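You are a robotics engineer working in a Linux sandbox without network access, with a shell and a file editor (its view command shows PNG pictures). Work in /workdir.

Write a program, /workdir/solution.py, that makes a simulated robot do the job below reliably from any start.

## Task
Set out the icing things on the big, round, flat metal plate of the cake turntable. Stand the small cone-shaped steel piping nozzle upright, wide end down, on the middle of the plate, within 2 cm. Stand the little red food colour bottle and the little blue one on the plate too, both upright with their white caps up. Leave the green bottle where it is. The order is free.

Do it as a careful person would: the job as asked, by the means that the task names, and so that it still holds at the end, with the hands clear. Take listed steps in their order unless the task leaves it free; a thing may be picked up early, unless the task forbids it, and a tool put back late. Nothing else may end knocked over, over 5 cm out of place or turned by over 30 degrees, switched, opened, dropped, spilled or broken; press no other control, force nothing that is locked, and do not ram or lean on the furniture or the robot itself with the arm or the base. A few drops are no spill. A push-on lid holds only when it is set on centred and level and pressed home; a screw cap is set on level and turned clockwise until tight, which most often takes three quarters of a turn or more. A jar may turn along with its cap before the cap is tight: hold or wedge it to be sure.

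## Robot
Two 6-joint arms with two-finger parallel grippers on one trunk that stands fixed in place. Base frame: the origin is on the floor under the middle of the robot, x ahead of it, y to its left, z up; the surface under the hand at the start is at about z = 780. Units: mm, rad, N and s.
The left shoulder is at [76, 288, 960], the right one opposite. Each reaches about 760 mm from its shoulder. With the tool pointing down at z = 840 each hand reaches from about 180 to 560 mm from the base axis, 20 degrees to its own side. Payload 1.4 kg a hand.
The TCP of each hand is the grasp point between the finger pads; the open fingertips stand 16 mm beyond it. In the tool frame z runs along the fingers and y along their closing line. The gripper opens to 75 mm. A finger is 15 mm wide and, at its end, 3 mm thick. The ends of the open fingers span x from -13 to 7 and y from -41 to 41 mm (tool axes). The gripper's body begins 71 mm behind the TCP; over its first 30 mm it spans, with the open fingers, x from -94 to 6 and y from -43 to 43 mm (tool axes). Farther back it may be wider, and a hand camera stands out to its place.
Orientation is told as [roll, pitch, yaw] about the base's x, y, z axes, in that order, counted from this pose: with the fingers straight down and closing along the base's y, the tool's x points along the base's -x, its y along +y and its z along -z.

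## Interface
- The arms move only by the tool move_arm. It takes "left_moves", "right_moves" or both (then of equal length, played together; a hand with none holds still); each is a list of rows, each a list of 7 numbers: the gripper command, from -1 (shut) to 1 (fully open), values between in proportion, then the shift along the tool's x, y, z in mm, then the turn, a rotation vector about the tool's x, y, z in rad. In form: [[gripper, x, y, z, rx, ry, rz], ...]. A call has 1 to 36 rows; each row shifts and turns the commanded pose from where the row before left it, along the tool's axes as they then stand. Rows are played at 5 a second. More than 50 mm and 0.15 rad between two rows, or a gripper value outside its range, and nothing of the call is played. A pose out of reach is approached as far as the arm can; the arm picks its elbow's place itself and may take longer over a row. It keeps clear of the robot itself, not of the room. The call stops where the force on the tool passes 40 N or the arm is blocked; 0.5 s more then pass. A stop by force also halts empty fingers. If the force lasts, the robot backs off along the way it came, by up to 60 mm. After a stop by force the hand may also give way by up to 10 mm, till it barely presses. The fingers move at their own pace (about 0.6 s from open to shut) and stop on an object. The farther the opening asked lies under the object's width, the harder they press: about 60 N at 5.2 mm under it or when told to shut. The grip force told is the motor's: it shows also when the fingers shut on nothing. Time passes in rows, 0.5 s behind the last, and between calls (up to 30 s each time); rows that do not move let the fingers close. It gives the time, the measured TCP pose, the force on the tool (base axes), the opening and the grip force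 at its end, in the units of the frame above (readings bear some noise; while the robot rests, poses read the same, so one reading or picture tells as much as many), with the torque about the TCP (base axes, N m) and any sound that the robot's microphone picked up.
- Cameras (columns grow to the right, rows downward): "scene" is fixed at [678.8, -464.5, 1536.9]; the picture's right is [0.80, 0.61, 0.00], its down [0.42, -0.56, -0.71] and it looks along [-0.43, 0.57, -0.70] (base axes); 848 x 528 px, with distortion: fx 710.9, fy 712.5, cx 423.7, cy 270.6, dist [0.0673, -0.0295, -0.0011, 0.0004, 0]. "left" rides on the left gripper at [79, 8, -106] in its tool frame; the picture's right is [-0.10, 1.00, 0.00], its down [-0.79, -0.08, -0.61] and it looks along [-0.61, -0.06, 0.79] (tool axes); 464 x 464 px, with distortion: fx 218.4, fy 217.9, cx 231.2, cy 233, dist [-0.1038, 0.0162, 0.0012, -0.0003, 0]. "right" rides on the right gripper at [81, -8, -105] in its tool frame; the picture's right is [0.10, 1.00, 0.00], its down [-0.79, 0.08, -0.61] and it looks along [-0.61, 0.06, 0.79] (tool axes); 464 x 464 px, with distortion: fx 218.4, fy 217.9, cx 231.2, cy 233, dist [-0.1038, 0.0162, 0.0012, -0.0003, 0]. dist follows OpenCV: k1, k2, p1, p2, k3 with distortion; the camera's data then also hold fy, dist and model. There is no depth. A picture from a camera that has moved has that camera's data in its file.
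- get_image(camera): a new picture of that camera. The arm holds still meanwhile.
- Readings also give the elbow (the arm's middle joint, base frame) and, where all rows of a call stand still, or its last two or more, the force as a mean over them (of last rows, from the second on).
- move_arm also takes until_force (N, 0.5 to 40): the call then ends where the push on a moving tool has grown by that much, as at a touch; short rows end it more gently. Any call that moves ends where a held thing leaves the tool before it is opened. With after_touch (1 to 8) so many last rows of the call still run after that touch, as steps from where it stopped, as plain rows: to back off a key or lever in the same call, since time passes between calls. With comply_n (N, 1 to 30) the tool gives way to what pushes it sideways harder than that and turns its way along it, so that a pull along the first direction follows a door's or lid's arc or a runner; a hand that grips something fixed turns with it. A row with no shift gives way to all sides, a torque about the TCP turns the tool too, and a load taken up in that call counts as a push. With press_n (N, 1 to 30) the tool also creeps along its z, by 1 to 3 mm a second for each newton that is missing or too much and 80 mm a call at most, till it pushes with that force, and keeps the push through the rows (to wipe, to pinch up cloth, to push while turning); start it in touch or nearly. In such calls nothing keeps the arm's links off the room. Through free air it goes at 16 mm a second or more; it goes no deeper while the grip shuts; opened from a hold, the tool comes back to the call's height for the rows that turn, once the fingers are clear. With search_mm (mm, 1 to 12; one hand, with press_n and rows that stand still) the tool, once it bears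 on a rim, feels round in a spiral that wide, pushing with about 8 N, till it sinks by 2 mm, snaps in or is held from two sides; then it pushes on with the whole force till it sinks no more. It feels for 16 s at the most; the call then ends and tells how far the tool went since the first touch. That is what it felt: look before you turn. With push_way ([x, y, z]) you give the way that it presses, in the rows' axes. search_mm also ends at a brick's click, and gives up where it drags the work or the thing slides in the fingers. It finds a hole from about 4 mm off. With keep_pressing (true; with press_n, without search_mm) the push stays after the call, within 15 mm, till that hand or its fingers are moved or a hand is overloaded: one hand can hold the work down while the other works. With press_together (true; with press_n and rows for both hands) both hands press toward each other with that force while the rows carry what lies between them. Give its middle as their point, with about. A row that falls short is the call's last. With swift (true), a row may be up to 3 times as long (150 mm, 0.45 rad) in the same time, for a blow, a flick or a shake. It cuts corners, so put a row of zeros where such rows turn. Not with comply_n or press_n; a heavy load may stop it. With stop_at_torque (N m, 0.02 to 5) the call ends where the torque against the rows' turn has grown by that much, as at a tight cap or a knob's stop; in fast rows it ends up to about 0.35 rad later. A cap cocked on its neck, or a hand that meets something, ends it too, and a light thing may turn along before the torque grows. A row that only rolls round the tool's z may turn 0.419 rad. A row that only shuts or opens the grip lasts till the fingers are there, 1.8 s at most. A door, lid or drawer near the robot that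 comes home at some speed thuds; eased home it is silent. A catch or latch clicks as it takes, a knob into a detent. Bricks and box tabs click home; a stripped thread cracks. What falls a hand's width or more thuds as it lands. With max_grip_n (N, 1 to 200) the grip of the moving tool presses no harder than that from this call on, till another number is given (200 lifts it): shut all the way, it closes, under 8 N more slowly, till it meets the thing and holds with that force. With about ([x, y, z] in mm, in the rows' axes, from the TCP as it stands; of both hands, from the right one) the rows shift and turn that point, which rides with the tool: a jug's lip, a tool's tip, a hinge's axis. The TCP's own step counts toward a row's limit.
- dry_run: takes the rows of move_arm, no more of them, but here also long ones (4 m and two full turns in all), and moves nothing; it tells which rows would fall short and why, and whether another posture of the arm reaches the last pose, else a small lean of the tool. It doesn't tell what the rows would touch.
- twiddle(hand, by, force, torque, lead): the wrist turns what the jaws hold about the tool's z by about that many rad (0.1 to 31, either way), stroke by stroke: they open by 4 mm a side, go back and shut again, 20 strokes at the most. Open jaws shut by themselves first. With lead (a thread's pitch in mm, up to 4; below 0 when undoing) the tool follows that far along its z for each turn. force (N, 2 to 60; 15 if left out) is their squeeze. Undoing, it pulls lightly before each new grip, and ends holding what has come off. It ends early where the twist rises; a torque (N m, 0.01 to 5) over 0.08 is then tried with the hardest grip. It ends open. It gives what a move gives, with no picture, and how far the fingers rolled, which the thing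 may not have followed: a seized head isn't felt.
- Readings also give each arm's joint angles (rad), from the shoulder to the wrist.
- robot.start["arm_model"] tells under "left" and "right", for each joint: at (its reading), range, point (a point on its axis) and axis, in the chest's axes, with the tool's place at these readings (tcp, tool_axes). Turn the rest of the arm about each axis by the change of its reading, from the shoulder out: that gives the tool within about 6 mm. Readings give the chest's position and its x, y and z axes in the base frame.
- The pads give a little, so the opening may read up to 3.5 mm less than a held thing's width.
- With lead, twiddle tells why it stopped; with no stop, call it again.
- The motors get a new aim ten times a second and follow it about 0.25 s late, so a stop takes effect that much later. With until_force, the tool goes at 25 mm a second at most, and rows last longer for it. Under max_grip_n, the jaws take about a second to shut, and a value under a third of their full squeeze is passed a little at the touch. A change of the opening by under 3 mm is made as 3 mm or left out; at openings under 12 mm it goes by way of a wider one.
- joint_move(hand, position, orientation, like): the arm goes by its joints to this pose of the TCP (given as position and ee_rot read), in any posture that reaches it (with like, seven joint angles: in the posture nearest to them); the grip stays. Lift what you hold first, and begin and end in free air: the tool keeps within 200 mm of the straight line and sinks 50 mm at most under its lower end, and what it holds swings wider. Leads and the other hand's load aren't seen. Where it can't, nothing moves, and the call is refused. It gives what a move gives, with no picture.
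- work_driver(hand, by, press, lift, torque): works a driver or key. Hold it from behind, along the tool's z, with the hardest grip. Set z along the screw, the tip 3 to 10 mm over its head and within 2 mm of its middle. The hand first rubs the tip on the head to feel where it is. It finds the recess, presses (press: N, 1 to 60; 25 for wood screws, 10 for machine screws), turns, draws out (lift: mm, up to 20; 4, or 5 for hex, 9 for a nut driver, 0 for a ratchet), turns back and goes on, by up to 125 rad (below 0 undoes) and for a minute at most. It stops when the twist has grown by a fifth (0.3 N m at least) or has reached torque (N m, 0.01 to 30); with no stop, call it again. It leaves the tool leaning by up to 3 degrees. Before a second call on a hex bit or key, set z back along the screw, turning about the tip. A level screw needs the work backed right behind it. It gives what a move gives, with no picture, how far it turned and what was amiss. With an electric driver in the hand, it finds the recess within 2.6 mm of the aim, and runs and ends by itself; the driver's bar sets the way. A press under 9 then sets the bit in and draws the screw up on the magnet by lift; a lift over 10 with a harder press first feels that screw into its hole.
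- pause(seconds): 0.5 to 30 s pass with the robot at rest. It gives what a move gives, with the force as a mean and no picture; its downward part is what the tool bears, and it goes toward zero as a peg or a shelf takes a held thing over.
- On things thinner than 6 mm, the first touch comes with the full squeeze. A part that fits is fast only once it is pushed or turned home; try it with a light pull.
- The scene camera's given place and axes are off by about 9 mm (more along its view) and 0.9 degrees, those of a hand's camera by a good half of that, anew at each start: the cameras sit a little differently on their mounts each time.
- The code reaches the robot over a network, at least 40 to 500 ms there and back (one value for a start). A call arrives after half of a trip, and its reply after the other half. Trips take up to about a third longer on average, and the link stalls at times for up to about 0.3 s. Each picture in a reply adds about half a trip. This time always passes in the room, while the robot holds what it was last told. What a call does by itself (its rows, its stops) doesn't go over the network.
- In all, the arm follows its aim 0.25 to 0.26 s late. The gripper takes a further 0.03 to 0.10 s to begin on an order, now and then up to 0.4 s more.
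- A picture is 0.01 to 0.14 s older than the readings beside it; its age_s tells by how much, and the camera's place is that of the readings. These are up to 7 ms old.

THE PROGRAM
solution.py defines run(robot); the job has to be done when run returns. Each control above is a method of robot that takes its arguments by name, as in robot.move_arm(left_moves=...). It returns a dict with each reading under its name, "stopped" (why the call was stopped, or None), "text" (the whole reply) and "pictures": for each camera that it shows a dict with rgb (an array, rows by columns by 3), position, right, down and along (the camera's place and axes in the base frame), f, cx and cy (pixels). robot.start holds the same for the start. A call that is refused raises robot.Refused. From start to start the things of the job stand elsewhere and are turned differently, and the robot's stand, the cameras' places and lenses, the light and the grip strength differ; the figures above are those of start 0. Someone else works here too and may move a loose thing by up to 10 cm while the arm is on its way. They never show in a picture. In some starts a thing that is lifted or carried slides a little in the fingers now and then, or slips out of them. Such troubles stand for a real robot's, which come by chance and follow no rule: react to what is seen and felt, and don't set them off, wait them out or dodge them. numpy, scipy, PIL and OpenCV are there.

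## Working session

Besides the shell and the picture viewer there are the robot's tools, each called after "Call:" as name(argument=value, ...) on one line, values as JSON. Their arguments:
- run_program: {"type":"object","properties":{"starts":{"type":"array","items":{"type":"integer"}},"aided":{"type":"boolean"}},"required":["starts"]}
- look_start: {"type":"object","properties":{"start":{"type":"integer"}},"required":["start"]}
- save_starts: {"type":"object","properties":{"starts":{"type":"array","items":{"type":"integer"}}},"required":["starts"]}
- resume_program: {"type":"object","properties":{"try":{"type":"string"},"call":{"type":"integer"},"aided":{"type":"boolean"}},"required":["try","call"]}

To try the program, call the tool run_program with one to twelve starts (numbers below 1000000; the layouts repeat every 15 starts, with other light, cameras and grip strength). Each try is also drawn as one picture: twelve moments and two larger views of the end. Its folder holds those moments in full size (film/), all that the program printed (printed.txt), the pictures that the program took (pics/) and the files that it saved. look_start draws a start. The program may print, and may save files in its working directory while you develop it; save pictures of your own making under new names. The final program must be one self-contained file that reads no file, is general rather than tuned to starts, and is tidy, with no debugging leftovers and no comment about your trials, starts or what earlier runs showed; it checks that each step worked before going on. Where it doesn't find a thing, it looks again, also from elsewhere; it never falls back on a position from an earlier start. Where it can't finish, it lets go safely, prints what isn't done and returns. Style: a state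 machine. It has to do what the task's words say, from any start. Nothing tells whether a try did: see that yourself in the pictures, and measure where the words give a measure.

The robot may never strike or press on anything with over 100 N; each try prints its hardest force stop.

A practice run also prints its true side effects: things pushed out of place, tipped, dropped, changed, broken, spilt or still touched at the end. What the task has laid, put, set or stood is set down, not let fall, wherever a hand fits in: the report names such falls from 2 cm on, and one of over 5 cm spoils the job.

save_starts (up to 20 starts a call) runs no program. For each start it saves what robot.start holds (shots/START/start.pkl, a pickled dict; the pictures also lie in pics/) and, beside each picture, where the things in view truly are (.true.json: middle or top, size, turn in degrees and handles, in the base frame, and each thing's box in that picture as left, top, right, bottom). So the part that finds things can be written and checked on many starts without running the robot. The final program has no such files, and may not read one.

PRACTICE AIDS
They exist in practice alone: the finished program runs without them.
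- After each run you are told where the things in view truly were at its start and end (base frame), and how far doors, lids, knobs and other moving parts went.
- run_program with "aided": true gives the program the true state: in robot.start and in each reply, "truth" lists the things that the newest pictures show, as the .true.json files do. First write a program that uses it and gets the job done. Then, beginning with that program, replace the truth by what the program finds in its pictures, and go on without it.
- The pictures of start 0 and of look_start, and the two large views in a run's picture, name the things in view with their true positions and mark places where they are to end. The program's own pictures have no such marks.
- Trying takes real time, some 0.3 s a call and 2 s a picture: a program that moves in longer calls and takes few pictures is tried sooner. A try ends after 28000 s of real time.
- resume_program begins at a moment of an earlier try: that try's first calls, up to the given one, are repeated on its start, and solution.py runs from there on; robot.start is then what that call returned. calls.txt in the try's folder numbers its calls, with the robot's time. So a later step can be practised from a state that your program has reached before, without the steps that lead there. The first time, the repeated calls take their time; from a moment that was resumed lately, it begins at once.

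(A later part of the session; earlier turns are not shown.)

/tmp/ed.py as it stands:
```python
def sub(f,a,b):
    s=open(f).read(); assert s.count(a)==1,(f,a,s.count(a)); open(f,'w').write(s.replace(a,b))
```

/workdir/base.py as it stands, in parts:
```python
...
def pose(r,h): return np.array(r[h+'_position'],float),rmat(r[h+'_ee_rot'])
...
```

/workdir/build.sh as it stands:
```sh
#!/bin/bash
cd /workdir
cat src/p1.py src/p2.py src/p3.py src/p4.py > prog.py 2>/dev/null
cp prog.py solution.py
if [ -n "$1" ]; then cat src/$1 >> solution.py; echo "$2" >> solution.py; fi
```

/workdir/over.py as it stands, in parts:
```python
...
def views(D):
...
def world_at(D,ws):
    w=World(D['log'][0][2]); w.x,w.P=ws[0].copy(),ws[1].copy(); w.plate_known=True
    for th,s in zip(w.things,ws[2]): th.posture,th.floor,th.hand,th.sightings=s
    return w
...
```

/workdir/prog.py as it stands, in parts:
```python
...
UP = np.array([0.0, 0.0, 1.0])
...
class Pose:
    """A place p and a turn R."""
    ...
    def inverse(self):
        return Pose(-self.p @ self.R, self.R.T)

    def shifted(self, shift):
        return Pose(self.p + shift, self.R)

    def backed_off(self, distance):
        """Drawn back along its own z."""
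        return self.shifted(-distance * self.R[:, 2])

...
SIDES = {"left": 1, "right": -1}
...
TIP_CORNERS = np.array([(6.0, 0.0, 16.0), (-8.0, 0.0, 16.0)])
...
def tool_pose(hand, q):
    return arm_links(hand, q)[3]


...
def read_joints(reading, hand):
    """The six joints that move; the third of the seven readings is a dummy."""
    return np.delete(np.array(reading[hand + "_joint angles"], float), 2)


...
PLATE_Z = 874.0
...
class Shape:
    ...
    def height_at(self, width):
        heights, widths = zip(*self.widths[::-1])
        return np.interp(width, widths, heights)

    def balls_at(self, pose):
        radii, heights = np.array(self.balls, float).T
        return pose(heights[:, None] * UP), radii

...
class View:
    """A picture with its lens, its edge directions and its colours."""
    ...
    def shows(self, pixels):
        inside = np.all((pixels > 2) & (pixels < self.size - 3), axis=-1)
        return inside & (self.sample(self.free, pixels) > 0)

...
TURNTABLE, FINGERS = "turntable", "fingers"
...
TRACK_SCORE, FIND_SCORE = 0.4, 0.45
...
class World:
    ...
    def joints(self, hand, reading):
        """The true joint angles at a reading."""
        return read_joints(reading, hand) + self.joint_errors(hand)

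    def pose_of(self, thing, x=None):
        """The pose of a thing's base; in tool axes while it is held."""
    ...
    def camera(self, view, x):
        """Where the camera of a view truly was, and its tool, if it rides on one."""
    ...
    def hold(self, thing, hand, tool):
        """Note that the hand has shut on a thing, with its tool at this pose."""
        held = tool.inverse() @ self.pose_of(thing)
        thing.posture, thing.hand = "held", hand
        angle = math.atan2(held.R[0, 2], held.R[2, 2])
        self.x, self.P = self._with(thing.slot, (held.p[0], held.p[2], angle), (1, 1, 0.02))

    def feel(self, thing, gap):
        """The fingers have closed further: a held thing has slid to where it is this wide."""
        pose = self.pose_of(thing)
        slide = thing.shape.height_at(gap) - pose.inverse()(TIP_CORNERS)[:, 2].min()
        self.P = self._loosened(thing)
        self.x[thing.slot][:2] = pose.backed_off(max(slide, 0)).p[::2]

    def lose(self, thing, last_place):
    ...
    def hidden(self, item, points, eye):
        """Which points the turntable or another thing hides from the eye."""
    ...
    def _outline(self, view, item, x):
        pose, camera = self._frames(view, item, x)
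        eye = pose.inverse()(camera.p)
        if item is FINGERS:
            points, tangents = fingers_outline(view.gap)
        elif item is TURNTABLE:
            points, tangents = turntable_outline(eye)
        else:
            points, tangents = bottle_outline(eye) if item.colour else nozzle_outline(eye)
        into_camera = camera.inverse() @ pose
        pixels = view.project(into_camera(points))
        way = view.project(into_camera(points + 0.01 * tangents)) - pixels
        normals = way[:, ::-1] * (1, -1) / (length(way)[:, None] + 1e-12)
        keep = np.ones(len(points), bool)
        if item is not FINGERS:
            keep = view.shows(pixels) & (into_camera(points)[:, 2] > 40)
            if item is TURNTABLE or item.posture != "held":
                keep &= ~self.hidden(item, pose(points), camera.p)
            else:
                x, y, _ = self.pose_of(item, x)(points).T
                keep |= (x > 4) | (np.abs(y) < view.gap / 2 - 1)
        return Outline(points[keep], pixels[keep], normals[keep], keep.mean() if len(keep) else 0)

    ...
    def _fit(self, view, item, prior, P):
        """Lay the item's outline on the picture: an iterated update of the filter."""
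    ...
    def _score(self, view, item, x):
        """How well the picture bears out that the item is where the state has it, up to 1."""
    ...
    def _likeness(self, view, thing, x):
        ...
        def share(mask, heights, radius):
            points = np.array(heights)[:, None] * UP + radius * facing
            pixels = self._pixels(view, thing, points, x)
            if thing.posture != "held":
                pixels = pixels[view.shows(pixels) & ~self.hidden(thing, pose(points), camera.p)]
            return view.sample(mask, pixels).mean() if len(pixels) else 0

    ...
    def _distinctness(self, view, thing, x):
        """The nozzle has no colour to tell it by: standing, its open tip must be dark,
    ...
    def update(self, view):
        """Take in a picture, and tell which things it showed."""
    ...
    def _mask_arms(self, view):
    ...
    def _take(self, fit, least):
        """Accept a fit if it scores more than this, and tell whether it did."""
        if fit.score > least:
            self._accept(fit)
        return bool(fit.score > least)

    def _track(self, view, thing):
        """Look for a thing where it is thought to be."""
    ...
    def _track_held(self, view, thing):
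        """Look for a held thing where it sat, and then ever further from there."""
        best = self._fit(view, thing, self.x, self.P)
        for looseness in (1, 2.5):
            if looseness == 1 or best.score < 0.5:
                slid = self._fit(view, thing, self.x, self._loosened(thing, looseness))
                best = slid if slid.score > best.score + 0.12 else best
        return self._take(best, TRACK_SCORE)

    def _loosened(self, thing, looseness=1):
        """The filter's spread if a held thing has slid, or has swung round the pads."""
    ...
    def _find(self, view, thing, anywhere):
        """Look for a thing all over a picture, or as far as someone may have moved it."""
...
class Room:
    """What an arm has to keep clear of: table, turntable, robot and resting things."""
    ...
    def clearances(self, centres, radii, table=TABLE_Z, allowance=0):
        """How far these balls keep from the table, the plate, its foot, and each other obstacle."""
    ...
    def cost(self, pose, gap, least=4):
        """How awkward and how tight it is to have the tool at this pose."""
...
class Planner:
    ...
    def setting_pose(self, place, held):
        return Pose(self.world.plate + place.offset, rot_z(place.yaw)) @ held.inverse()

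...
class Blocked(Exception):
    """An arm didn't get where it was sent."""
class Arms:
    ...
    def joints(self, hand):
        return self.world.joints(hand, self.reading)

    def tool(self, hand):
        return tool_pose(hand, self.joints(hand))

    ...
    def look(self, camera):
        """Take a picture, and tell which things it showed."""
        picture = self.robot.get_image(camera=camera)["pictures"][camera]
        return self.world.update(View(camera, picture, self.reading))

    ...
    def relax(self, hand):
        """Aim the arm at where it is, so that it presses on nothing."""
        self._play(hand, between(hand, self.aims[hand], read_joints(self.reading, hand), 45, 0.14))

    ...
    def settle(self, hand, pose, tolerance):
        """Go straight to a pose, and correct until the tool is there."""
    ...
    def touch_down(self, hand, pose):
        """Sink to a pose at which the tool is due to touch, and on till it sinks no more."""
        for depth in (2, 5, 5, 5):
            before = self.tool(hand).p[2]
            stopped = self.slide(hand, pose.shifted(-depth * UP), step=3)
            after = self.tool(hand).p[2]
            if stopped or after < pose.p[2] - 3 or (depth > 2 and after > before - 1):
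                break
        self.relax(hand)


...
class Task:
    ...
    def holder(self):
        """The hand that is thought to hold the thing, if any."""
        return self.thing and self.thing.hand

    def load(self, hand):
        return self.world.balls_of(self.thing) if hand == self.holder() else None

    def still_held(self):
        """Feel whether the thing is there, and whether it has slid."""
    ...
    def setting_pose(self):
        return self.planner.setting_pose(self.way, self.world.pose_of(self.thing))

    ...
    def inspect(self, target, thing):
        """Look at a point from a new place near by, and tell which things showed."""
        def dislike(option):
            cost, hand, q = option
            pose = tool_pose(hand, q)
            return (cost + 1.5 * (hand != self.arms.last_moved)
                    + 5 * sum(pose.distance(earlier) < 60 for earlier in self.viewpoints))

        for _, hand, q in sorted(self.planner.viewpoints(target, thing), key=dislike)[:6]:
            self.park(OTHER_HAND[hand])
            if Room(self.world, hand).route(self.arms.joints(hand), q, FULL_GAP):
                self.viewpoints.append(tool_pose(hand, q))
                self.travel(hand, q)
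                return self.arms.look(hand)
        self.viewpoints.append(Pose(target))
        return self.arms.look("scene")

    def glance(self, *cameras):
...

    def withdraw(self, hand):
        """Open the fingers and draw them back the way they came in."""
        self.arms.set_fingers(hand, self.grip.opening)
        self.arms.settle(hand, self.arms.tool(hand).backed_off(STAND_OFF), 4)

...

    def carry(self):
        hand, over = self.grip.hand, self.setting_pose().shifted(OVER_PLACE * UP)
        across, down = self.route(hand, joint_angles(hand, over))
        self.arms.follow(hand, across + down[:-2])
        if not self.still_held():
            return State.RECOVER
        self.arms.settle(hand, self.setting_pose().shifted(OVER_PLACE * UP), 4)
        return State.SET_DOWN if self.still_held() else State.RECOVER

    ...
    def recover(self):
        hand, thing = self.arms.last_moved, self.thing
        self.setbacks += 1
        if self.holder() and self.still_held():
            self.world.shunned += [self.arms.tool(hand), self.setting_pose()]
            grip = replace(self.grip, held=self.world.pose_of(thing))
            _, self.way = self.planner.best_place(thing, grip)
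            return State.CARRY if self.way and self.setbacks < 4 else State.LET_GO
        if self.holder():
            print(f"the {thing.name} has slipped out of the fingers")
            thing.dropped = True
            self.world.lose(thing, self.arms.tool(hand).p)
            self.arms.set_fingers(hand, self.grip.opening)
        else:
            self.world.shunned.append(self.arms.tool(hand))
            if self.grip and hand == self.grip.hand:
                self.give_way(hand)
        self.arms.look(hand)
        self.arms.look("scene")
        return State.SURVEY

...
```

```bash
cd /workdir && python3 - <<'E'
import sys; sys.path.insert(0,'/tmp')
from ed import sub
# B: held fits
sub('src/p2.py','''            keep = view.shows(pixels) & (into_camera(points)[:, 2] > 40)
            if item is TURNTABLE or item.posture != "held":
                keep &= ~self.hidden(item, pose(points), camera.p)
            else:
                x, y, _ = self.pose_of(item, x)(points).T
                keep |= (x > 4) | (np.abs(y) < view.gap / 2 - 1)
''','''            keep = view.shows(pixels) & (into_camera(points)[:, 2] > 40)
            if item is not TURNTABLE and item.posture == "held":
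                ahead, aside, _ = self.pose_of(item, x)(points).T
                keep |= (ahead > 4) | (np.abs(aside) < view.gap / 2 - 1)
            keep &= ~self.hidden(item, pose(points), camera.p)
''')
sub('src/p2.py','''                best = slid if slid.score > best.score + 0.12 else best
        return self._take(best, TRACK_SCORE)
''','''                if slid.score > best.score + 0.12 and self._fills_gap(thing, slid.x, view.gap):
                    best = slid
        return self._take(best, TRACK_SCORE)

    def _gripped_at(self, thing, x=None):
        """How high the fingertips are on a held thing."""
        return self.pose_of(thing, x).inverse()(TIP_CORNERS)[:, 2].min()

    def _fills_gap(self, thing, x, gap):
        """Whether a held thing is as wide at the fingertips as they are apart."""
        height, width_at = self._gripped_at(thing, x), thing.shape.width_at
        return height > -10 and width_at(height + 4) - 2.5 < gap < width_at(height - 4) + 2.5
''')
sub('src/p2.py','''        pose = self.pose_of(thing)
        slide = thing.shape.height_at(gap) - pose.inverse()(TIP_CORNERS)[:, 2].min()
        self.P = self._loosened(thing)
        self.x[thing.slot][:2] = pose.backed_off(max(slide, 0)).p[::2]
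''','''        slide = thing.shape.height_at(gap) - self._gripped_at(thing)
        self.P = self._loosened(thing)
        self.x[thing.slot][:2] = self.pose_of(thing).backed_off(max(slide, 0)).p[::2]
''')
# C: touch down
sub('src/p4.py','''        for depth in (2, 5, 5, 5):
            before = self.tool(hand).p[2]
            stopped = self.slide(hand, pose.shifted(-depth * UP), step=3)
            after = self.tool(hand).p[2]
            if stopped or after < pose.p[2] - 3 or (depth > 2 and after > before - 1):
                break
        self.relax(hand)
''','''        stopped = self.slide(hand, pose.shifted(-2 * UP), step=3)
        for _ in range(0 if stopped else 8):
            before = self.tool(hand).p[2]
            depth = 5 + max(0, pose.p[2] - before)
            if self.slide(hand, pose.shifted(-depth * UP), 3) or self.tool(hand).p[2] > before - 1:
                break
        self.relax(hand)
''')
# A: the place
sub('src/p4.py','''    def withdraw(self, hand):''','''    def check_place(self, camera):
        """Look whether there is still room for the held thing, and for the hand to leave it."""
        self.arms.look(camera)
        room = Room(self.world, self.grip.hand)
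        stood = self.thing.shape.balls_at(Pose(self.world.plate + self.way.offset))
        if (room.clearances(*stood)[3:].min() < 12
                or room.cost(self.setting_pose(), self.grip.opening, least=0) == math.inf):
            raise Blocked(f"no room to stand the {self.thing.name} where it was to go")

    def withdraw(self, hand):''')
sub('src/p4.py','''    def carry(self):
        hand, over''','''    def carry(self):
        self.check_place("scene")
        hand, over''')
sub('src/p4.py','''        self.arms.look(hand)
        if Room(self.world, hand).cost(self.setting_pose(), self.grip.opening, least=0) == math.inf:
            raise Blocked(f"no room to stand the {self.thing.name} as it sits in the fingers")
        self.arms.settle(hand, self.setting_pose().shifted(10''','''        self.check_place(hand)
        self.arms.settle(hand, self.setting_pose().shifted(10''')
# D
sub('src/p4.py','''        self.setbacks += 1
        if self.holder() and self.still_held():''','''        self.setbacks += 1
        self.arms.relax(hand)
        if self.holder() and self.still_held():''')
E
./build.sh; awk 'length>100' prog.py
cat > t_scene.py <<'E'
import glob,pickle,sys
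from prog import *
from over import views,world_at
np.set_printoptions(suppress=True, linewidth=200, precision=1)
for f in sorted(glob.glob('runs/01[4-9]*/log.pkl')+glob.glob('runs/02*/log.pkl')):
    D=pickle.load(open(f,'rb'))
    for i,name,pic,r,ws,truth in views(D):
        w=world_at(D,ws); th=w.nozzle
        if name!='scene' or th.posture!='standing' or th.floor!=PLATE_Z or th.sightings<2: continue
        v=View(name,pic,r); w._mask_arms(v); at=w.pose_of(th).p
        o=[f.split('/')[1],i,'share %.2f'%w._outline(v,th,w.x).share,'track %.2f'%w._fit(v,th,w.x,w.P).score]
        w.x[th.slot][:2]+=(40,45); t=w._track(v,th); ok=w._find(v,th,False)
        print(*o,'falsetrack' if t else '',ok and (w.pose_of(th).p-at,'%.2f %.2f'%(w._score(v,th,w.x),w._distinctness(v,th,w.x))))
E
python3 t_scene.py; ls runs/022_start47/film runs/022_start47/pics | head -30
```

```text
014_start42 51 share 1.00 track 0.88  (array([-0.3,  0.2,  0. ]), '0.88 0.90')
015_start34 179 share 1.00 track 0.85  False
015_start34 204 share 1.00 track 0.85  False
015_start34 220 share 1.00 track 0.85  False
018_start36 75 share 1.00 track 0.75  (array([-0.5, -0.6,  0. ]), '0.78 1.00')
021_start34 24 share 0.53 track 0.80  False
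021_start34 85 share 0.03 track 0.00  False
021_start44 79 share 1.00 track 0.82  (array([ 0. , -0.2,  0. ]), '0.82 1.00')
021_start44 117 share 0.00 track 0.00  False
021_start44 154 share 0.65 track 0.89  (array([ 0.5, -0.6,  0. ]), '0.92 1.00')
021_start44 155 share 0.59 track 0.91  (array([ 0.5, -0.5,  0. ]), '0.92 1.00')
021_start44 156 share 0.59 track 0.90  (array([ 0.4, -0.5,  0. ]), '0.92 1.00')
021_start44 163 share 1.00 track 0.78  (array([0.1, 0.1, 0. ]), '0.79 1.00')
021_start44 166 share 1.00 track 0.75  (array([ 0.2, -0.4,  0. ]), '0.76 1.00')
021_start44 169 share 0.24 track 0.00  False
021_start44 170 share 0.24 track 0.00  False
021_start44 177 share 0.68 track 0.00  False
021_start44 178 share 0.68 track 0.00  False
021_start44 179 share 0.68 track 0.01  False
021_start44 184 share 1.00 track 0.74  (array([ 0.2, -0.4,  0. ]), '0.75 1.00')
021_start44 185 share 1.00 track 0.75  (array([-0.1, -0.1,  0. ]), '0.75 1.00')
021_start44 186 share 1.00 track 0.74  (array([ 0.2, -0.4,  0. ]), '0.74 1.00')
021_start44 187 share 1.00 track 0.74  (array([ 0.2, -0.4,  0. ]), '0.75 1.00')
021_start48 57 share 1.00 track 0.72  (array([-0.6, -0.5,  0. ]), '0.74 1.00')
021_start53 21 share 0.94 track 0.84  (array([-0. ,  0.4,  0. ]), '0.85 0.97')
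021_start55 83 share 0.00 track 0.00  False
runs/022_start47/film:
00_0s.png
01_24s.png
02_49s.png
03_68s.png
04_94s.png
05_113s.png
06_127s.png
07_158s.png
08_192s.png
09_230s.png
10_277s.png
11_309s.png

runs/022_start47/pics:
000_left.json
000_left.png
000_right.json
000_right.png
000_scene.json
000_scene.png
004_left.json
004_left.png
007_left.json
007_left.png
011_left.json
011_left.png
018_left.json
018_left.png
026_left.json
```

```bash
cd /workdir && python3 - <<'E'
import sys; sys.path.insert(0,'/tmp')
from ed import sub
sub('src/p2.py','''            if thing.posture != "held":
                pixels = pixels[view.shows(pixels) & ~self.hidden(thing, pose(points), camera.p)]
''','''            shown = view.shows(pixels) | (thing.posture == "held")
            pixels = pixels[shown & ~self.hidden(thing, pose(points), camera.p)]
''')
E
./build.sh; cat > t_held.py <<'E'
import glob,pickle,sys
from prog import *
from over import views,world_at
np.set_printoptions(suppress=True, linewidth=200, precision=1)
n=0; Z=[]
for f in sorted(glob.glob('runs/01[4-9]*/log.pkl')+glob.glob('runs/02*/log.pkl')):
    D=pickle.load(open(f,'rb')); V=views(D); L=D['log']
    for a,b in zip(V,V[1:]):
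        w=world_at(D,a[4]); w2=world_at(D,b[4])
        H=[k for k,t in enumerate(w2.things) if t.posture=='held' and t.hand==b[1] and w.things[k].posture in('standing','lying')]
        if not H: continue
        th=w.things[H[0]]; hand=b[1]; post=th.posture
        g=next(L[i][2] for i in range(a[0],b[0]) if L[i][0]=='move_arm' and L[i][1].get(hand+'_moves',[[0]])[0][0]==-1)
        w.hold(th,hand,tool_pose(hand,w.joints(hand,g))); prior=w.x[th.slot].copy()
        w.last_q[hand]=read_joints(a[3],hand); w.finger_fits=dict.fromkeys(SIDES,3)
        v=View(*b[1:4]); seen=w.update(v); n+=1
        d=(w.x[th.slot]-w2.x[th.slot])*(1,1,57.3); mv=(w.x[th.slot]-prior)*(1,1,57.3)
        h=w._gripped_at(th); Z.append(v.gap-th.shape.width_at(h))
        if th not in seen or abs(d).max()>1.5 or abs(mv).max()>5 or not w._fills_gap(th,w.x,v.gap): print(f.split('/')[1],b[0],th.name[:3],post,th in seen,'vs log',d,'vs prior',mv,'h %.1f gap'%h,v.gap,w._fills_gap(th,w.x,v.gap))
print(n,np.percentile(Z,[0,5,50,95,100]))
E
python3 t_held.py
```

```text
015_start34 140 pip lying True vs log [-0.  0. -0.] vs prior [ 8.3 -0.9  6.5] h 19.1 gap 13.9 True
018_start31 81 blu standing True vs log [-1.1  1.2 -2.9] vs prior [0.9 0.4 0.2] h 15.3 gap 24.9 True
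018_start35 69 blu standing True vs log [-1.3  1.4 -3.6] vs prior [-0.1  0.1  0.5] h 15.9 gap 24.9 True
020_start44 45 pip standing False vs log [0. 0. 0.] vs prior [0. 0. 0.] h 15.5 gap 22.6 False
020_start44 72 pip standing False vs log [  1.1 -13.7 -12.5] vs prior [0. 0. 0.] h 5.1 gap 20.1 True
020_start45 50 red standing True vs log [0. 0. 0.] vs prior [ 2.6  7.6 -1.2] h 22.9 gap 24.8 True
021_start34 138 blu lying True vs log [0. 0. 0.] vs prior [ 10.9 -10.8   0.3] h 2.1 gap 25.1 True
021_start50 67 pip lying False vs log [0. 0. 0.] vs prior [0. 0. 0.] h 11.0 gap 18.2 True
021_start52 113 blu standing True vs log [0. 0. 0.] vs prior [6.8 3.9 1.8] h 24.4 gap 24.8 True
022_start47 89 pip standing True vs log [-17.6 -25.9  -2. ] vs prior [ 1.2  1.8 -1.3] h 14.0 gap 16.4 True
129 [-3.  -1.7 -0.1  1.1  6.1]
```

```bash
cd /workdir && ./build.sh devlog.py "DROPS=2; DROP_SHARE=dict(p=.6,r=.15,b=.15)" && sed -i 's/^DROPS=2; /DROPS=0; /' solution.py && tail -1 solution.py && timeout 500 python3 -c "import solution"
```

```text
DROPS=0; DROP_SHARE=dict(p=.6,r=.15,b=.15)
```

Call:
run_program(starts=[47,4,60,63,65,66,67,74], aided=true)

```text
start 47: the program ran to its end; ended at 145 s after 78 calls; force stops 0; side effects: none; picture: runs/023_start47/film.png
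truly, at the start (base frame, mm): piping nozzle middle [292.0, 110.0, 801.0], turned -44.0 degrees; cake turntable plate top top [470.0, 53.0, 874.0], turned 90.0 degrees; food colour bottle middle [356.0, -90.0, 817.0], turned 143.0 degrees; food colour bottle middle [420.0, -188.0, 817.0], turned -165.0 degrees; cake turntable plate middle [470.0, 53.0, 868.0], turned to -0.0 degrees (shut 0.0, open 360.0); cake turntable middle [470.0, 53.0, 820.0], turned -90.0 degrees; oil dish middle [370.0, -460.0, 798.0], turned 90.0 degrees
truly, at the end (base frame, mm): piping nozzle middle [470.0, 50.0, 895.0], turned -32.0 degrees; cake turntable plate top top [470.0, 53.0, 874.0], turned 88.0 degrees; food colour bottle middle [415.0, 24.0, 911.0], turned 131.0 degrees; food colour bottle middle [534.0, 15.0, 911.0], turned -153.0 degrees; oil dish middle [370.0, -460.0, 798.0], turned 90.0 degrees; dumpling wrapper press middle [495.0, 500.0, 808.0], turned -90.0 degrees; dumpling wrapper press lever middle [641.0, 500.0, 948.0], turned to 100.0 degrees (shut 0.0, open 100.0); small baking tin middle [590.0, -460.0, 787.0], turned 90.0 degrees; cake turntable plate middle [470.0, 53.0, 868.0], turned to -1.5 degrees (shut 0.0, open 360.0); cake turntable middle [470.0, 53.0, 820.0], turned -90.0 degrees
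truly, parts that move: cake turntable plate turns from 0 (shut) to 360 (open) degrees: -0 at the start, -1.7 to -0 on the way, -1.5 at the end; dumpling wrapper press lever turns from 0 (shut) to 100 (open) degrees: 100 at the start, 100 to 100 on the way, 100 at the end
states 33 pics 24 real 290 []

start 4: the program ran to its end; ended at 138 s after 80 calls; force stops 0; side effects: none; picture: runs/023_start4/film.png
truly, at the start (base frame, mm): piping nozzle middle [333.0, 144.0, 801.0], turned -73.0 degrees; cake turntable plate top top [470.0, 232.0, 874.0], turned 90.0 degrees; food colour bottle middle [342.0, 216.0, 817.0], turned 110.0 degrees; food colour bottle middle [554.0, -6.0, 817.0], turned -51.0 degrees; oil dish middle [370.0, -410.0, 798.0], turned 90.0 degrees; small baking tin middle [590.0, -410.0, 787.0], turned 90.0 degrees; cake turntable plate middle [470.0, 232.0, 868.0], turned to -0.0 degrees (shut 0.0, open 360.0); cake turntable middle [470.0, 232.0, 820.0], turned -90.0 degrees; pastry brush middle [750.0, -250.0, 785.0], turned 90.0 degrees; food colour bottle middle [650.0, -8.0, 817.0], turned 90.0 degrees; dumpling wrapper press middle [495.0, 550.0, 808.0], turned -90.0 degrees
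truly, at the end (base frame, mm): piping nozzle middle [471.0, 234.0, 895.0], turned -36.0 degrees; cake turntable plate top top [470.0, 232.0, 874.0], turned 86.0 degrees; food colour bottle middle [413.0, 201.0, 911.0], turned 135.0 degrees; food colour bottle middle [534.0, 199.0, 911.0], turned -66.0 degrees; oil dish middle [370.0, -410.0, 798.0], turned 90.0 degrees; cake turntable plate middle [470.0, 232.0, 868.0], turned to -3.7 degrees (shut 0.0, open 360.0); cake turntable middle [470.0, 232.0, 820.0], turned -90.0 degrees; dumpling wrapper press middle [495.0, 550.0, 808.0], turned -90.0 degrees; small baking tin middle [590.0, -410.0, 787.0], turned 90.0 degrees
truly, parts that move: cake turntable plate turns from 0 (shut) to 360 (open) degrees: -0 at the start, -4.8 to -0 on the way, -3.7 at the end
states 37 pics 26 real 306 []

start 60: the program ran to its end; ended at 140 s after 82 calls; force stops 0; side effects: none; picture: runs/023_start60/film.png
truly, at the start (base frame, mm): piping nozzle middle [332.0, 170.0, 801.0], turned -122.0 degrees; cake turntable plate top top [488.0, 100.0, 874.0], turned 90.0 degrees; food colour bottle middle [334.0, -56.0, 817.0], turned 160.0 degrees; food colour bottle middle [571.0, -23.0, 817.0], turned 172.0 degrees; oil dish middle [420.0, -460.0, 798.0], turned 90.0 degrees; cake turntable plate middle [488.0, 100.0, 868.0], turned to -0.0 degrees (shut 0.0, open 360.0); small baking tin middle [640.0, -460.0, 787.0], turned 90.0 degrees; food colour bottle middle [668.0, -140.0, 817.0], turned 90.0 degrees; cake turntable middle [488.0, 100.0, 820.0], turned -90.0 degrees; pastry brush middle [800.0, -300.0, 785.0], turned 90.0 degrees
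truly, at the end (base frame, mm): piping nozzle middle [491.0, 97.0, 895.0], turned -92.0 degrees; cake turntable plate top top [488.0, 100.0, 874.0], turned 93.0 degrees; food colour bottle middle [423.0, 99.0, 911.0], turned 180.0 degrees; food colour bottle middle [452.0, 47.0, 911.0], turned -171.0 degrees; oil dish middle [420.0, -460.0, 798.0], turned 90.0 degrees; dumpling wrapper press middle [545.0, 500.0, 808.0], turned -90.0 degrees; cake turntable plate middle [488.0, 100.0, 868.0], turned to 3.2 degrees (shut 0.0, open 360.0); cake turntable middle [488.0, 100.0, 820.0], turned -90.0 degrees; dumpling wrapper press lever middle [691.0, 500.0, 948.0], turned to 100.0 degrees (shut 0.0, open 100.0); small baking tin middle [640.0, -460.0, 787.0], turned 90.0 degrees
truly, parts that move: cake turntable plate turns from 0 (shut) to 360 (open) degrees: -0 at the start, -0 to 4.7 on the way, 3.2 at the end; table drawer eight slides from 0 (shut) to 270 (open) mm: 0 at the start, 0 to 0 on the way, 0 at the end; table drawer seven slides from 0 (shut) to 270 (open) mm: 0 at the start, 0 to 0 on the way, 0 at the end; dumpling wrapper press lever turns from 0 (shut) to 100 (open) degrees: 100 at the start, 100 to 100 on the way, 100 at the end
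states 34 pics 24 real 285 []

start 63: the program ran to its end; ended at 130 s after 76 calls; force stops 0; side effects: none; picture: runs/023_start63/film.png
truly, at the start (base frame, mm): piping nozzle middle [452.0, -61.0, 801.0], turned -49.0 degrees; cake turntable plate top top [597.0, 100.0, 874.0], turned 90.0 degrees; food colour bottle middle [343.0, -1.0, 817.0], turned 108.0 degrees; food colour bottle middle [546.0, -125.0, 817.0], turned -7.0 degrees; oil dish middle [420.0, -460.0, 798.0], turned 90.0 degrees; dumpling wrapper press middle [545.0, 500.0, 808.0], turned -90.0 degrees; cake turntable plate middle [597.0, 100.0, 868.0], turned to -0.0 degrees (shut 0.0, open 360.0); cake turntable middle [597.0, 100.0, 820.0], turned -90.0 degrees; small baking tin middle [640.0, -460.0, 787.0], turned 90.0 degrees; dumpling wrapper press lever middle [691.0, 500.0, 948.0], turned to 100.0 degrees (shut 0.0, open 100.0); pastry brush middle [800.0, -300.0, 785.0], turned 90.0 degrees; food colour bottle middle [777.0, -140.0, 817.0], turned 90.0 degrees
truly, at the end (base frame, mm): piping nozzle middle [603.0, 99.0, 895.0], turned -12.0 degrees; cake turntable plate top top [597.0, 100.0, 874.0], turned 100.0 degrees; food colour bottle middle [534.0, 91.0, 911.0], turned 137.0 degrees; food colour bottle middle [604.0, 36.0, 911.0], turned 11.0 degrees; oil dish middle [420.0, -460.0, 798.0], turned 90.0 degrees; dumpling wrapper press middle [545.0, 500.0, 808.0], turned -90.0 degrees; small baking tin middle [640.0, -460.0, 787.0], turned 90.0 degrees; dumpling wrapper press lever middle [691.0, 500.0, 948.0], turned to 100.0 degrees (shut 0.0, open 100.0)
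truly, parts that move: cake turntable plate turns from 0 (shut) to 360 (open) degrees: -0 at the start, -0 to 9.5 on the way, 9.5 at the end; dumpling wrapper press lever turns from 0 (shut) to 100 (open) degrees: 100 at the start, 100 to 100 on the way, 100 at the end
states 34 pics 24 real 269 []

start 65: the program ran to its end; ended at 116 s after 74 calls; force stops 0; side effects: none; picture: runs/023_start65/film.png
truly, at the start (base frame, mm): piping nozzle middle [367.0, -29.0, 801.0], turned 81.0 degrees; cake turntable plate top top [520.0, 154.0, 874.0], turned 90.0 degrees; food colour bottle middle [317.0, -34.0, 817.0], turned -138.0 degrees; food colour bottle middle [516.0, -110.0, 817.0], turned -92.0 degrees; oil dish middle [420.0, -460.0, 798.0], turned 90.0 degrees; small baking tin middle [640.0, -460.0, 787.0], turned 90.0 degrees; cake turntable plate middle [520.0, 154.0, 868.0], turned to -0.0 degrees (shut 0.0, open 360.0); cake turntable middle [520.0, 154.0, 820.0], turned -90.0 degrees; food colour bottle middle [700.0, -86.0, 817.0], turned 90.0 degrees; pastry brush middle [800.0, -300.0, 785.0], turned 90.0 degrees
truly, at the end (base frame, mm): piping nozzle middle [521.0, 156.0, 895.0], turned 75.0 degrees; cake turntable plate top top [520.0, 154.0, 874.0], turned 92.0 degrees; food colour bottle middle [454.0, 150.0, 911.0], turned -91.0 degrees; food colour bottle middle [523.0, 88.0, 911.0], turned -68.0 degrees; oil dish middle [420.0, -460.0, 798.0], turned 90.0 degrees; dumpling wrapper press middle [545.0, 500.0, 808.0], turned -90.0 degrees; cake turntable plate middle [520.0, 154.0, 868.0], turned to 1.6 degrees (shut 0.0, open 360.0); cake turntable middle [520.0, 154.0, 820.0], turned -90.0 degrees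; small baking tin middle [640.0, -460.0, 787.0], turned 90.0 degrees; dumpling wrapper press lever middle [691.0, 500.0, 948.0], turned to 100.0 degrees (shut 0.0, open 100.0)
truly, parts that move: cake turntable plate turns from 0 (shut) to 360 (open) degrees: -0 at the start, -1.3 to 1.6 on the way, 1.6 at the end; dumpling wrapper press lever turns from 0 (shut) to 100 (open) degrees: 100 at the start, 100 to 100 on the way, 100 at the end
states 33 pics 22 real 247 []

start 66: the program ran to its end; ended at 152 s after 87 calls; force stops 0; side effects: none; picture: runs/023_start66/film.png
truly, at the start (base frame, mm): piping nozzle middle [353.0, 221.0, 801.0], turned 12.0 degrees; cake turntable plate top top [480.0, 150.0, 874.0], turned 90.0 degrees; food colour bottle middle [365.0, 39.0, 817.0], turned -63.0 degrees; food colour bottle middle [656.0, 80.0, 817.0], turned -2.0 degrees; oil dish middle [420.0, -410.0, 798.0], turned 90.0 degrees; cake turntable plate middle [480.0, 150.0, 868.0], turned to -0.0 degrees (shut 0.0, open 360.0); small baking tin middle [640.0, -410.0, 787.0], turned 90.0 degrees; cake turntable middle [480.0, 150.0, 820.0], turned -90.0 degrees; food colour bottle middle [660.0, -90.0, 817.0], turned 90.0 degrees; pastry brush middle [800.0, -250.0, 785.0], turned 90.0 degrees
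truly, at the end (base frame, mm): piping nozzle middle [480.0, 148.0, 895.0], turned -36.0 degrees; cake turntable plate top top [480.0, 150.0, 874.0], turned 91.0 degrees; food colour bottle middle [423.0, 121.0, 911.0], turned -61.0 degrees; food colour bottle middle [513.0, 94.0, 911.0], turned -14.0 degrees; oil dish middle [420.0, -410.0, 798.0], turned 90.0 degrees; cake turntable plate middle [480.0, 150.0, 868.0], turned to 1.4 degrees (shut 0.0, open 360.0); cake turntable middle [480.0, 150.0, 820.0], turned -90.0 degrees; dumpling wrapper press middle [545.0, 550.0, 808.0], turned -90.0 degrees; small baking tin middle [640.0, -410.0, 787.0], turned 90.0 degrees; dumpling wrapper press lever middle [691.0, 550.0, 948.0], turned to 100.0 degrees (shut 0.0, open 100.0)
truly, parts that move: cake turntable plate turns from 0 (shut) to 360 (open) degrees: -0 at the start, -0.5 to 2 on the way, 1.4 at the end; table drawer eight slides from 0 (shut) to 270 (open) mm: 0 at the start, 0 to 0 on the way, 0 at the end; table drawer seven slides from 0 (shut) to 270 (open) mm: 0 at the start, 0 to 0 on the way, 0 at the end; dumpling wrapper press lever turns from 0 (shut) to 100 (open) degrees: 100 at the start, 100 to 100 on the way, 100 at the end; butane stove cartridge lever slides from 0 (shut) to 52 (open) mm: 0 at the start, 0 to 0 on the way, 0 at the end
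states 34 pics 25 real 302 []

start 67: the program ran to its end; ended at 135 s after 88 calls; force stops 0; side effects: none; picture: runs/023_start67/film.png
truly, at the start (base frame, mm): piping nozzle middle [375.0, 120.0, 801.0], turned 51.0 degrees; cake turntable plate top top [623.0, 100.0, 874.0], turned 90.0 degrees; food colour bottle middle [553.0, -43.0, 817.0], turned -110.0 degrees; food colour bottle middle [666.0, -76.0, 817.0], turned 76.0 degrees; oil dish middle [470.0, -460.0, 798.0], turned 90.0 degrees; small baking tin middle [690.0, -460.0, 787.0], turned 90.0 degrees; cake turntable plate middle [623.0, 100.0, 868.0], turned to -0.0 degrees (shut 0.0, open 360.0); cake turntable middle [623.0, 100.0, 820.0], turned -90.0 degrees
truly, at the end (base frame, mm): piping nozzle middle [627.0, 101.0, 895.0], turned 89.0 degrees; cake turntable plate top top [623.0, 100.0, 874.0], turned 93.0 degrees; food colour bottle middle [571.0, 66.0, 911.0], turned -131.0 degrees; food colour bottle middle [628.0, 36.0, 911.0], turned 68.0 degrees; oil dish middle [470.0, -460.0, 798.0], turned 90.0 degrees; dumpling wrapper press middle [595.0, 500.0, 808.0], turned -90.0 degrees; table drawer seven middle [553.0, -367.0, 671.0], slid to 0.0 (shut 0.0, open 270.0)
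truly, parts that move: cake turntable plate turns from 0 (shut) to 360 (open) degrees: -0 at the start, -0 to 3.2 on the way, 3.2 at the end; dumpling wrapper press lever turns from 0 (shut) to 100 (open) degrees: 100 at the start, 100 to 100 on the way, 100 at the end; table drawer eight slides from 0 (shut) to 270 (open) mm: 0 at the start, 0 to 0 on the way, 0 at the end; table drawer seven slides from 0 (shut) to 270 (open) mm: 0 at the start, 0 to 0 on the way, 0 at the end
states 36 pics 27 real 279 []

start 74: the program ran to its end; ended at 141 s after 76 calls; force stops 0; side effects: none; picture: runs/023_start74/film.png
truly, at the start (base frame, mm): piping nozzle middle [303.0, 110.0, 801.0], turned 61.0 degrees; cake turntable plate top top [438.0, 100.0, 874.0], turned 90.0 degrees; food colour bottle middle [287.0, 4.0, 817.0], turned 89.0 degrees; food colour bottle middle [537.0, -91.0, 817.0], turned 146.0 degrees; oil dish middle [370.0, -460.0, 798.0], turned 90.0 degrees; table drawer seven middle [453.0, -367.0, 671.0], slid to 0.0 (shut 0.0, open 270.0); cake turntable plate middle [438.0, 100.0, 868.0], turned to -0.0 degrees (shut 0.0, open 360.0); small baking tin middle [590.0, -460.0, 787.0], turned 90.0 degrees; food colour bottle middle [618.0, -140.0, 817.0], turned 90.0 degrees; cake turntable middle [438.0, 100.0, 820.0], turned -90.0 degrees; pastry brush middle [750.0, -300.0, 785.0], turned 90.0 degrees; table drawer eight middle [453.0, 40.0, 671.0], slid to 0.0 (shut 0.0, open 270.0); chocolate sauce bottle middle [738.0, -50.0, 859.0], turned 90.0 degrees; lid middle [738.0, -50.0, 950.0], turned 90.0 degrees
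truly, at the end (base frame, mm): piping nozzle middle [440.0, 99.0, 895.0], turned 173.0 degrees; cake turntable plate top top [438.0, 100.0, 874.0], turned 95.0 degrees; food colour bottle middle [371.0, 94.0, 911.0], turned -146.0 degrees; food colour bottle middle [442.0, 37.0, 911.0], turned 176.0 degrees; oil dish middle [370.0, -460.0, 798.0], turned 90.0 degrees; dumpling wrapper press middle [495.0, 500.0, 808.0], turned -90.0 degrees; cake turntable plate middle [438.0, 100.0, 868.0], turned to 5.2 degrees (shut 0.0, open 360.0); dumpling wrapper press lever middle [641.0, 500.0, 948.0], turned to 100.0 degrees (shut 0.0, open 100.0); table drawer seven middle [453.0, -367.0, 671.0], slid to 0.0 (shut 0.0, open 270.0); small baking tin middle [590.0, -460.0, 787.0], turned 90.0 degrees; cake turntable middle [438.0, 100.0, 820.0], turned -90.0 degrees
truly, parts that move: table drawer seven slides from 0 (shut) to 270 (open) mm: 0 at the start, 0 to 0 on the way, 0 at the end; cake turntable plate turns from 0 (shut) to 360 (open) degrees: -0 at the start, -0 to 5.2 on the way, 5.2 at the end; table drawer eight slides from 0 (shut) to 270 (open) mm: 0 at the start, 0 to 0 on the way, 0 at the end; dumpling wrapper press lever turns from 0 (shut) to 100 (open) degrees: 100 at the start, 100 to 100 on the way, 100 at the end
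states 33 pics 24 real 316 []
```

```bash
cd /workdir && cat > t_rel.py <<'E'
import glob,re,sys
for f in sorted(glob.glob(f'runs/{sys.argv[1]}*/dev.txt')):
    st=''; calls=[]; o=[]
    for l in open(f):
        if l[0]!=' ':
            if l.startswith('RELEASE'):
                T=[re.search(r'T\[(.*)\] (\d+)',c) for c in calls]; F=[float(re.search(r'F\[(.*?)\]',c).group(1).split()[2]) for c in calls]
                o.append(f"{l.split()[1][:3]} n{len(calls)} z{T[-1] and T[-1].group(1).split()[2]} tilt{T[-1] and T[-1].group(2)} F{max(F):.0f}")
            calls=[]
        elif re.match(r'\s+#\d+ t',l): calls.append(l)
    print(f.split('/')[1],' | '.join(o))
E
python3 t_rel.py 023; grep -h "LOOK scene" runs/023_start6[03]/dev.txt | cut -c1-200; ./build.sh devlog.py "DROPS=2; DROP_SHARE=dict(p=1,r=.2,b=.2)"
```

```text
023_start4 pip n5 z895. tilt0 F6 | red n4 z911. tilt1 F5 | blu n4 z911. tilt1 F4
023_start47 pip n4 z895. tilt1 F4 | red n4 z911. tilt1 F5 | blu n3 z911. tilt3 F2
023_start60 pip n4 z895. tilt2 F4 | red n4 z911. tilt1 F5 | blu n4 z911. tilt2 F5
023_start63 pip n6 z895. tilt1 F3 | red n4 z911. tilt1 F3 | blu n4 z911. tilt2 F3
023_start65 pip n4 z895. tilt0 F8 | red n4 z911. tilt1 F10 | blu n4 z911. tilt2 F3
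023_start66 pip n4 z895. tilt1 F6 | red n5 z911. tilt2 F3 | blu n5 z911. tilt2 F4
023_start67 pip n4 z896. tilt3 F3 | red n4 z911. tilt2 F4 | blu n5 z911. tilt2 F3
023_start74 pip n5 z895. tilt0 F1 | red n4 z911. tilt0 F9 | blu n5 z911. tilt2 F2
  #0 LOOK scene 2.5s [0.93, 0.63, 0.71] plate[489.3 115.2] err[ 1.3 15.2] | red+1 st [335.4 -41.2   0. ] err[ 1.4 14.8  0. ] tilt0 | blu+1 st [571.8  -9.4   0. ] err[ 0.8 13.6  0. ] tilt0 | gre-0 None
  #14 LOOK scene 0.0s [0.98, 0.64, 0.7] plate[485.5 104.9] err[-2.5  4.9] | red+7 st [333. -54.   0.] err[-1.  2.  0.] tilt0 | blu+5 st [569.7 -18.4   0. ] err[-1.3  4.6  0. ] tilt0 | pip-5 he [  10.1
  #38 LOOK scene 0.1s [0.95, 0.7, 0.78] plate[485.6 105. ] err[-2.4  5. ] | red-10 he [   6.7   34.  -162.8] | blu+7 st [569.8 -18.2   0. ] err[-1.2  4.8  0. ] tilt0 | pip+3 st [489.  102.7   0. ] err
  #69 LOOK scene 0.1s [0.94, 0.84, 0.77] plate[485.7 104.7] err[-2.3  4.7] | red+1 st [420.3 101.7   0. ] err[-2.7  3.7  0. ] tilt0 | blu-11 he [-20.7  32.  145.2] | pip+6 st [488.9 102.5   0. ] err[-
  #0 LOOK scene 2.2s [0.91, 0.71, 0.68, 0.78] plate[590.2  97.7] err[-6.8 -2.3] | red+1 st [334.8  -4.6   0. ] err[-8.2 -3.6  0. ] tilt0 | blu+1 st [ 539.1 -128.     0. ] err[-6.9 -3.   0. ] tilt0 | g
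  #17 LOOK scene 0.0s [0.97, 0.8, 0.72] plate[598.  95.] err[ 1. -5.] | red+5 st [341.5  -3.    0. ] err[-1.5 -2.   0. ] tilt0 | blu+5 st [ 542.8 -130.1    0. ] err[-3.2 -5.1  0. ] tilt0 | pip-7 he [ 
  #40 LOOK scene 0.0s [0.96, 0.71, 0.82] plate[598.4  94.6] err[ 1.4 -5.4] | red-8 he [  11.3   32.1 -151.6] | blu+7 st [ 543.1 -130.6    0. ] err[-2.9 -5.6  0. ] tilt0 | pip+4 st [604.3  93.    0. ] 
  #62 LOOK scene 0.0s [0.96, 0.76, 0.84] plate[598.2  94.3] err[ 1.2 -5.7] | red+6 st [534.5  92.3   0. ] err[ 0.5 -4.7  0. ] tilt0 | blu-12 he [  19.4   27.  -134.1] | pip+7 st [604.   92.6   0. ] er
```

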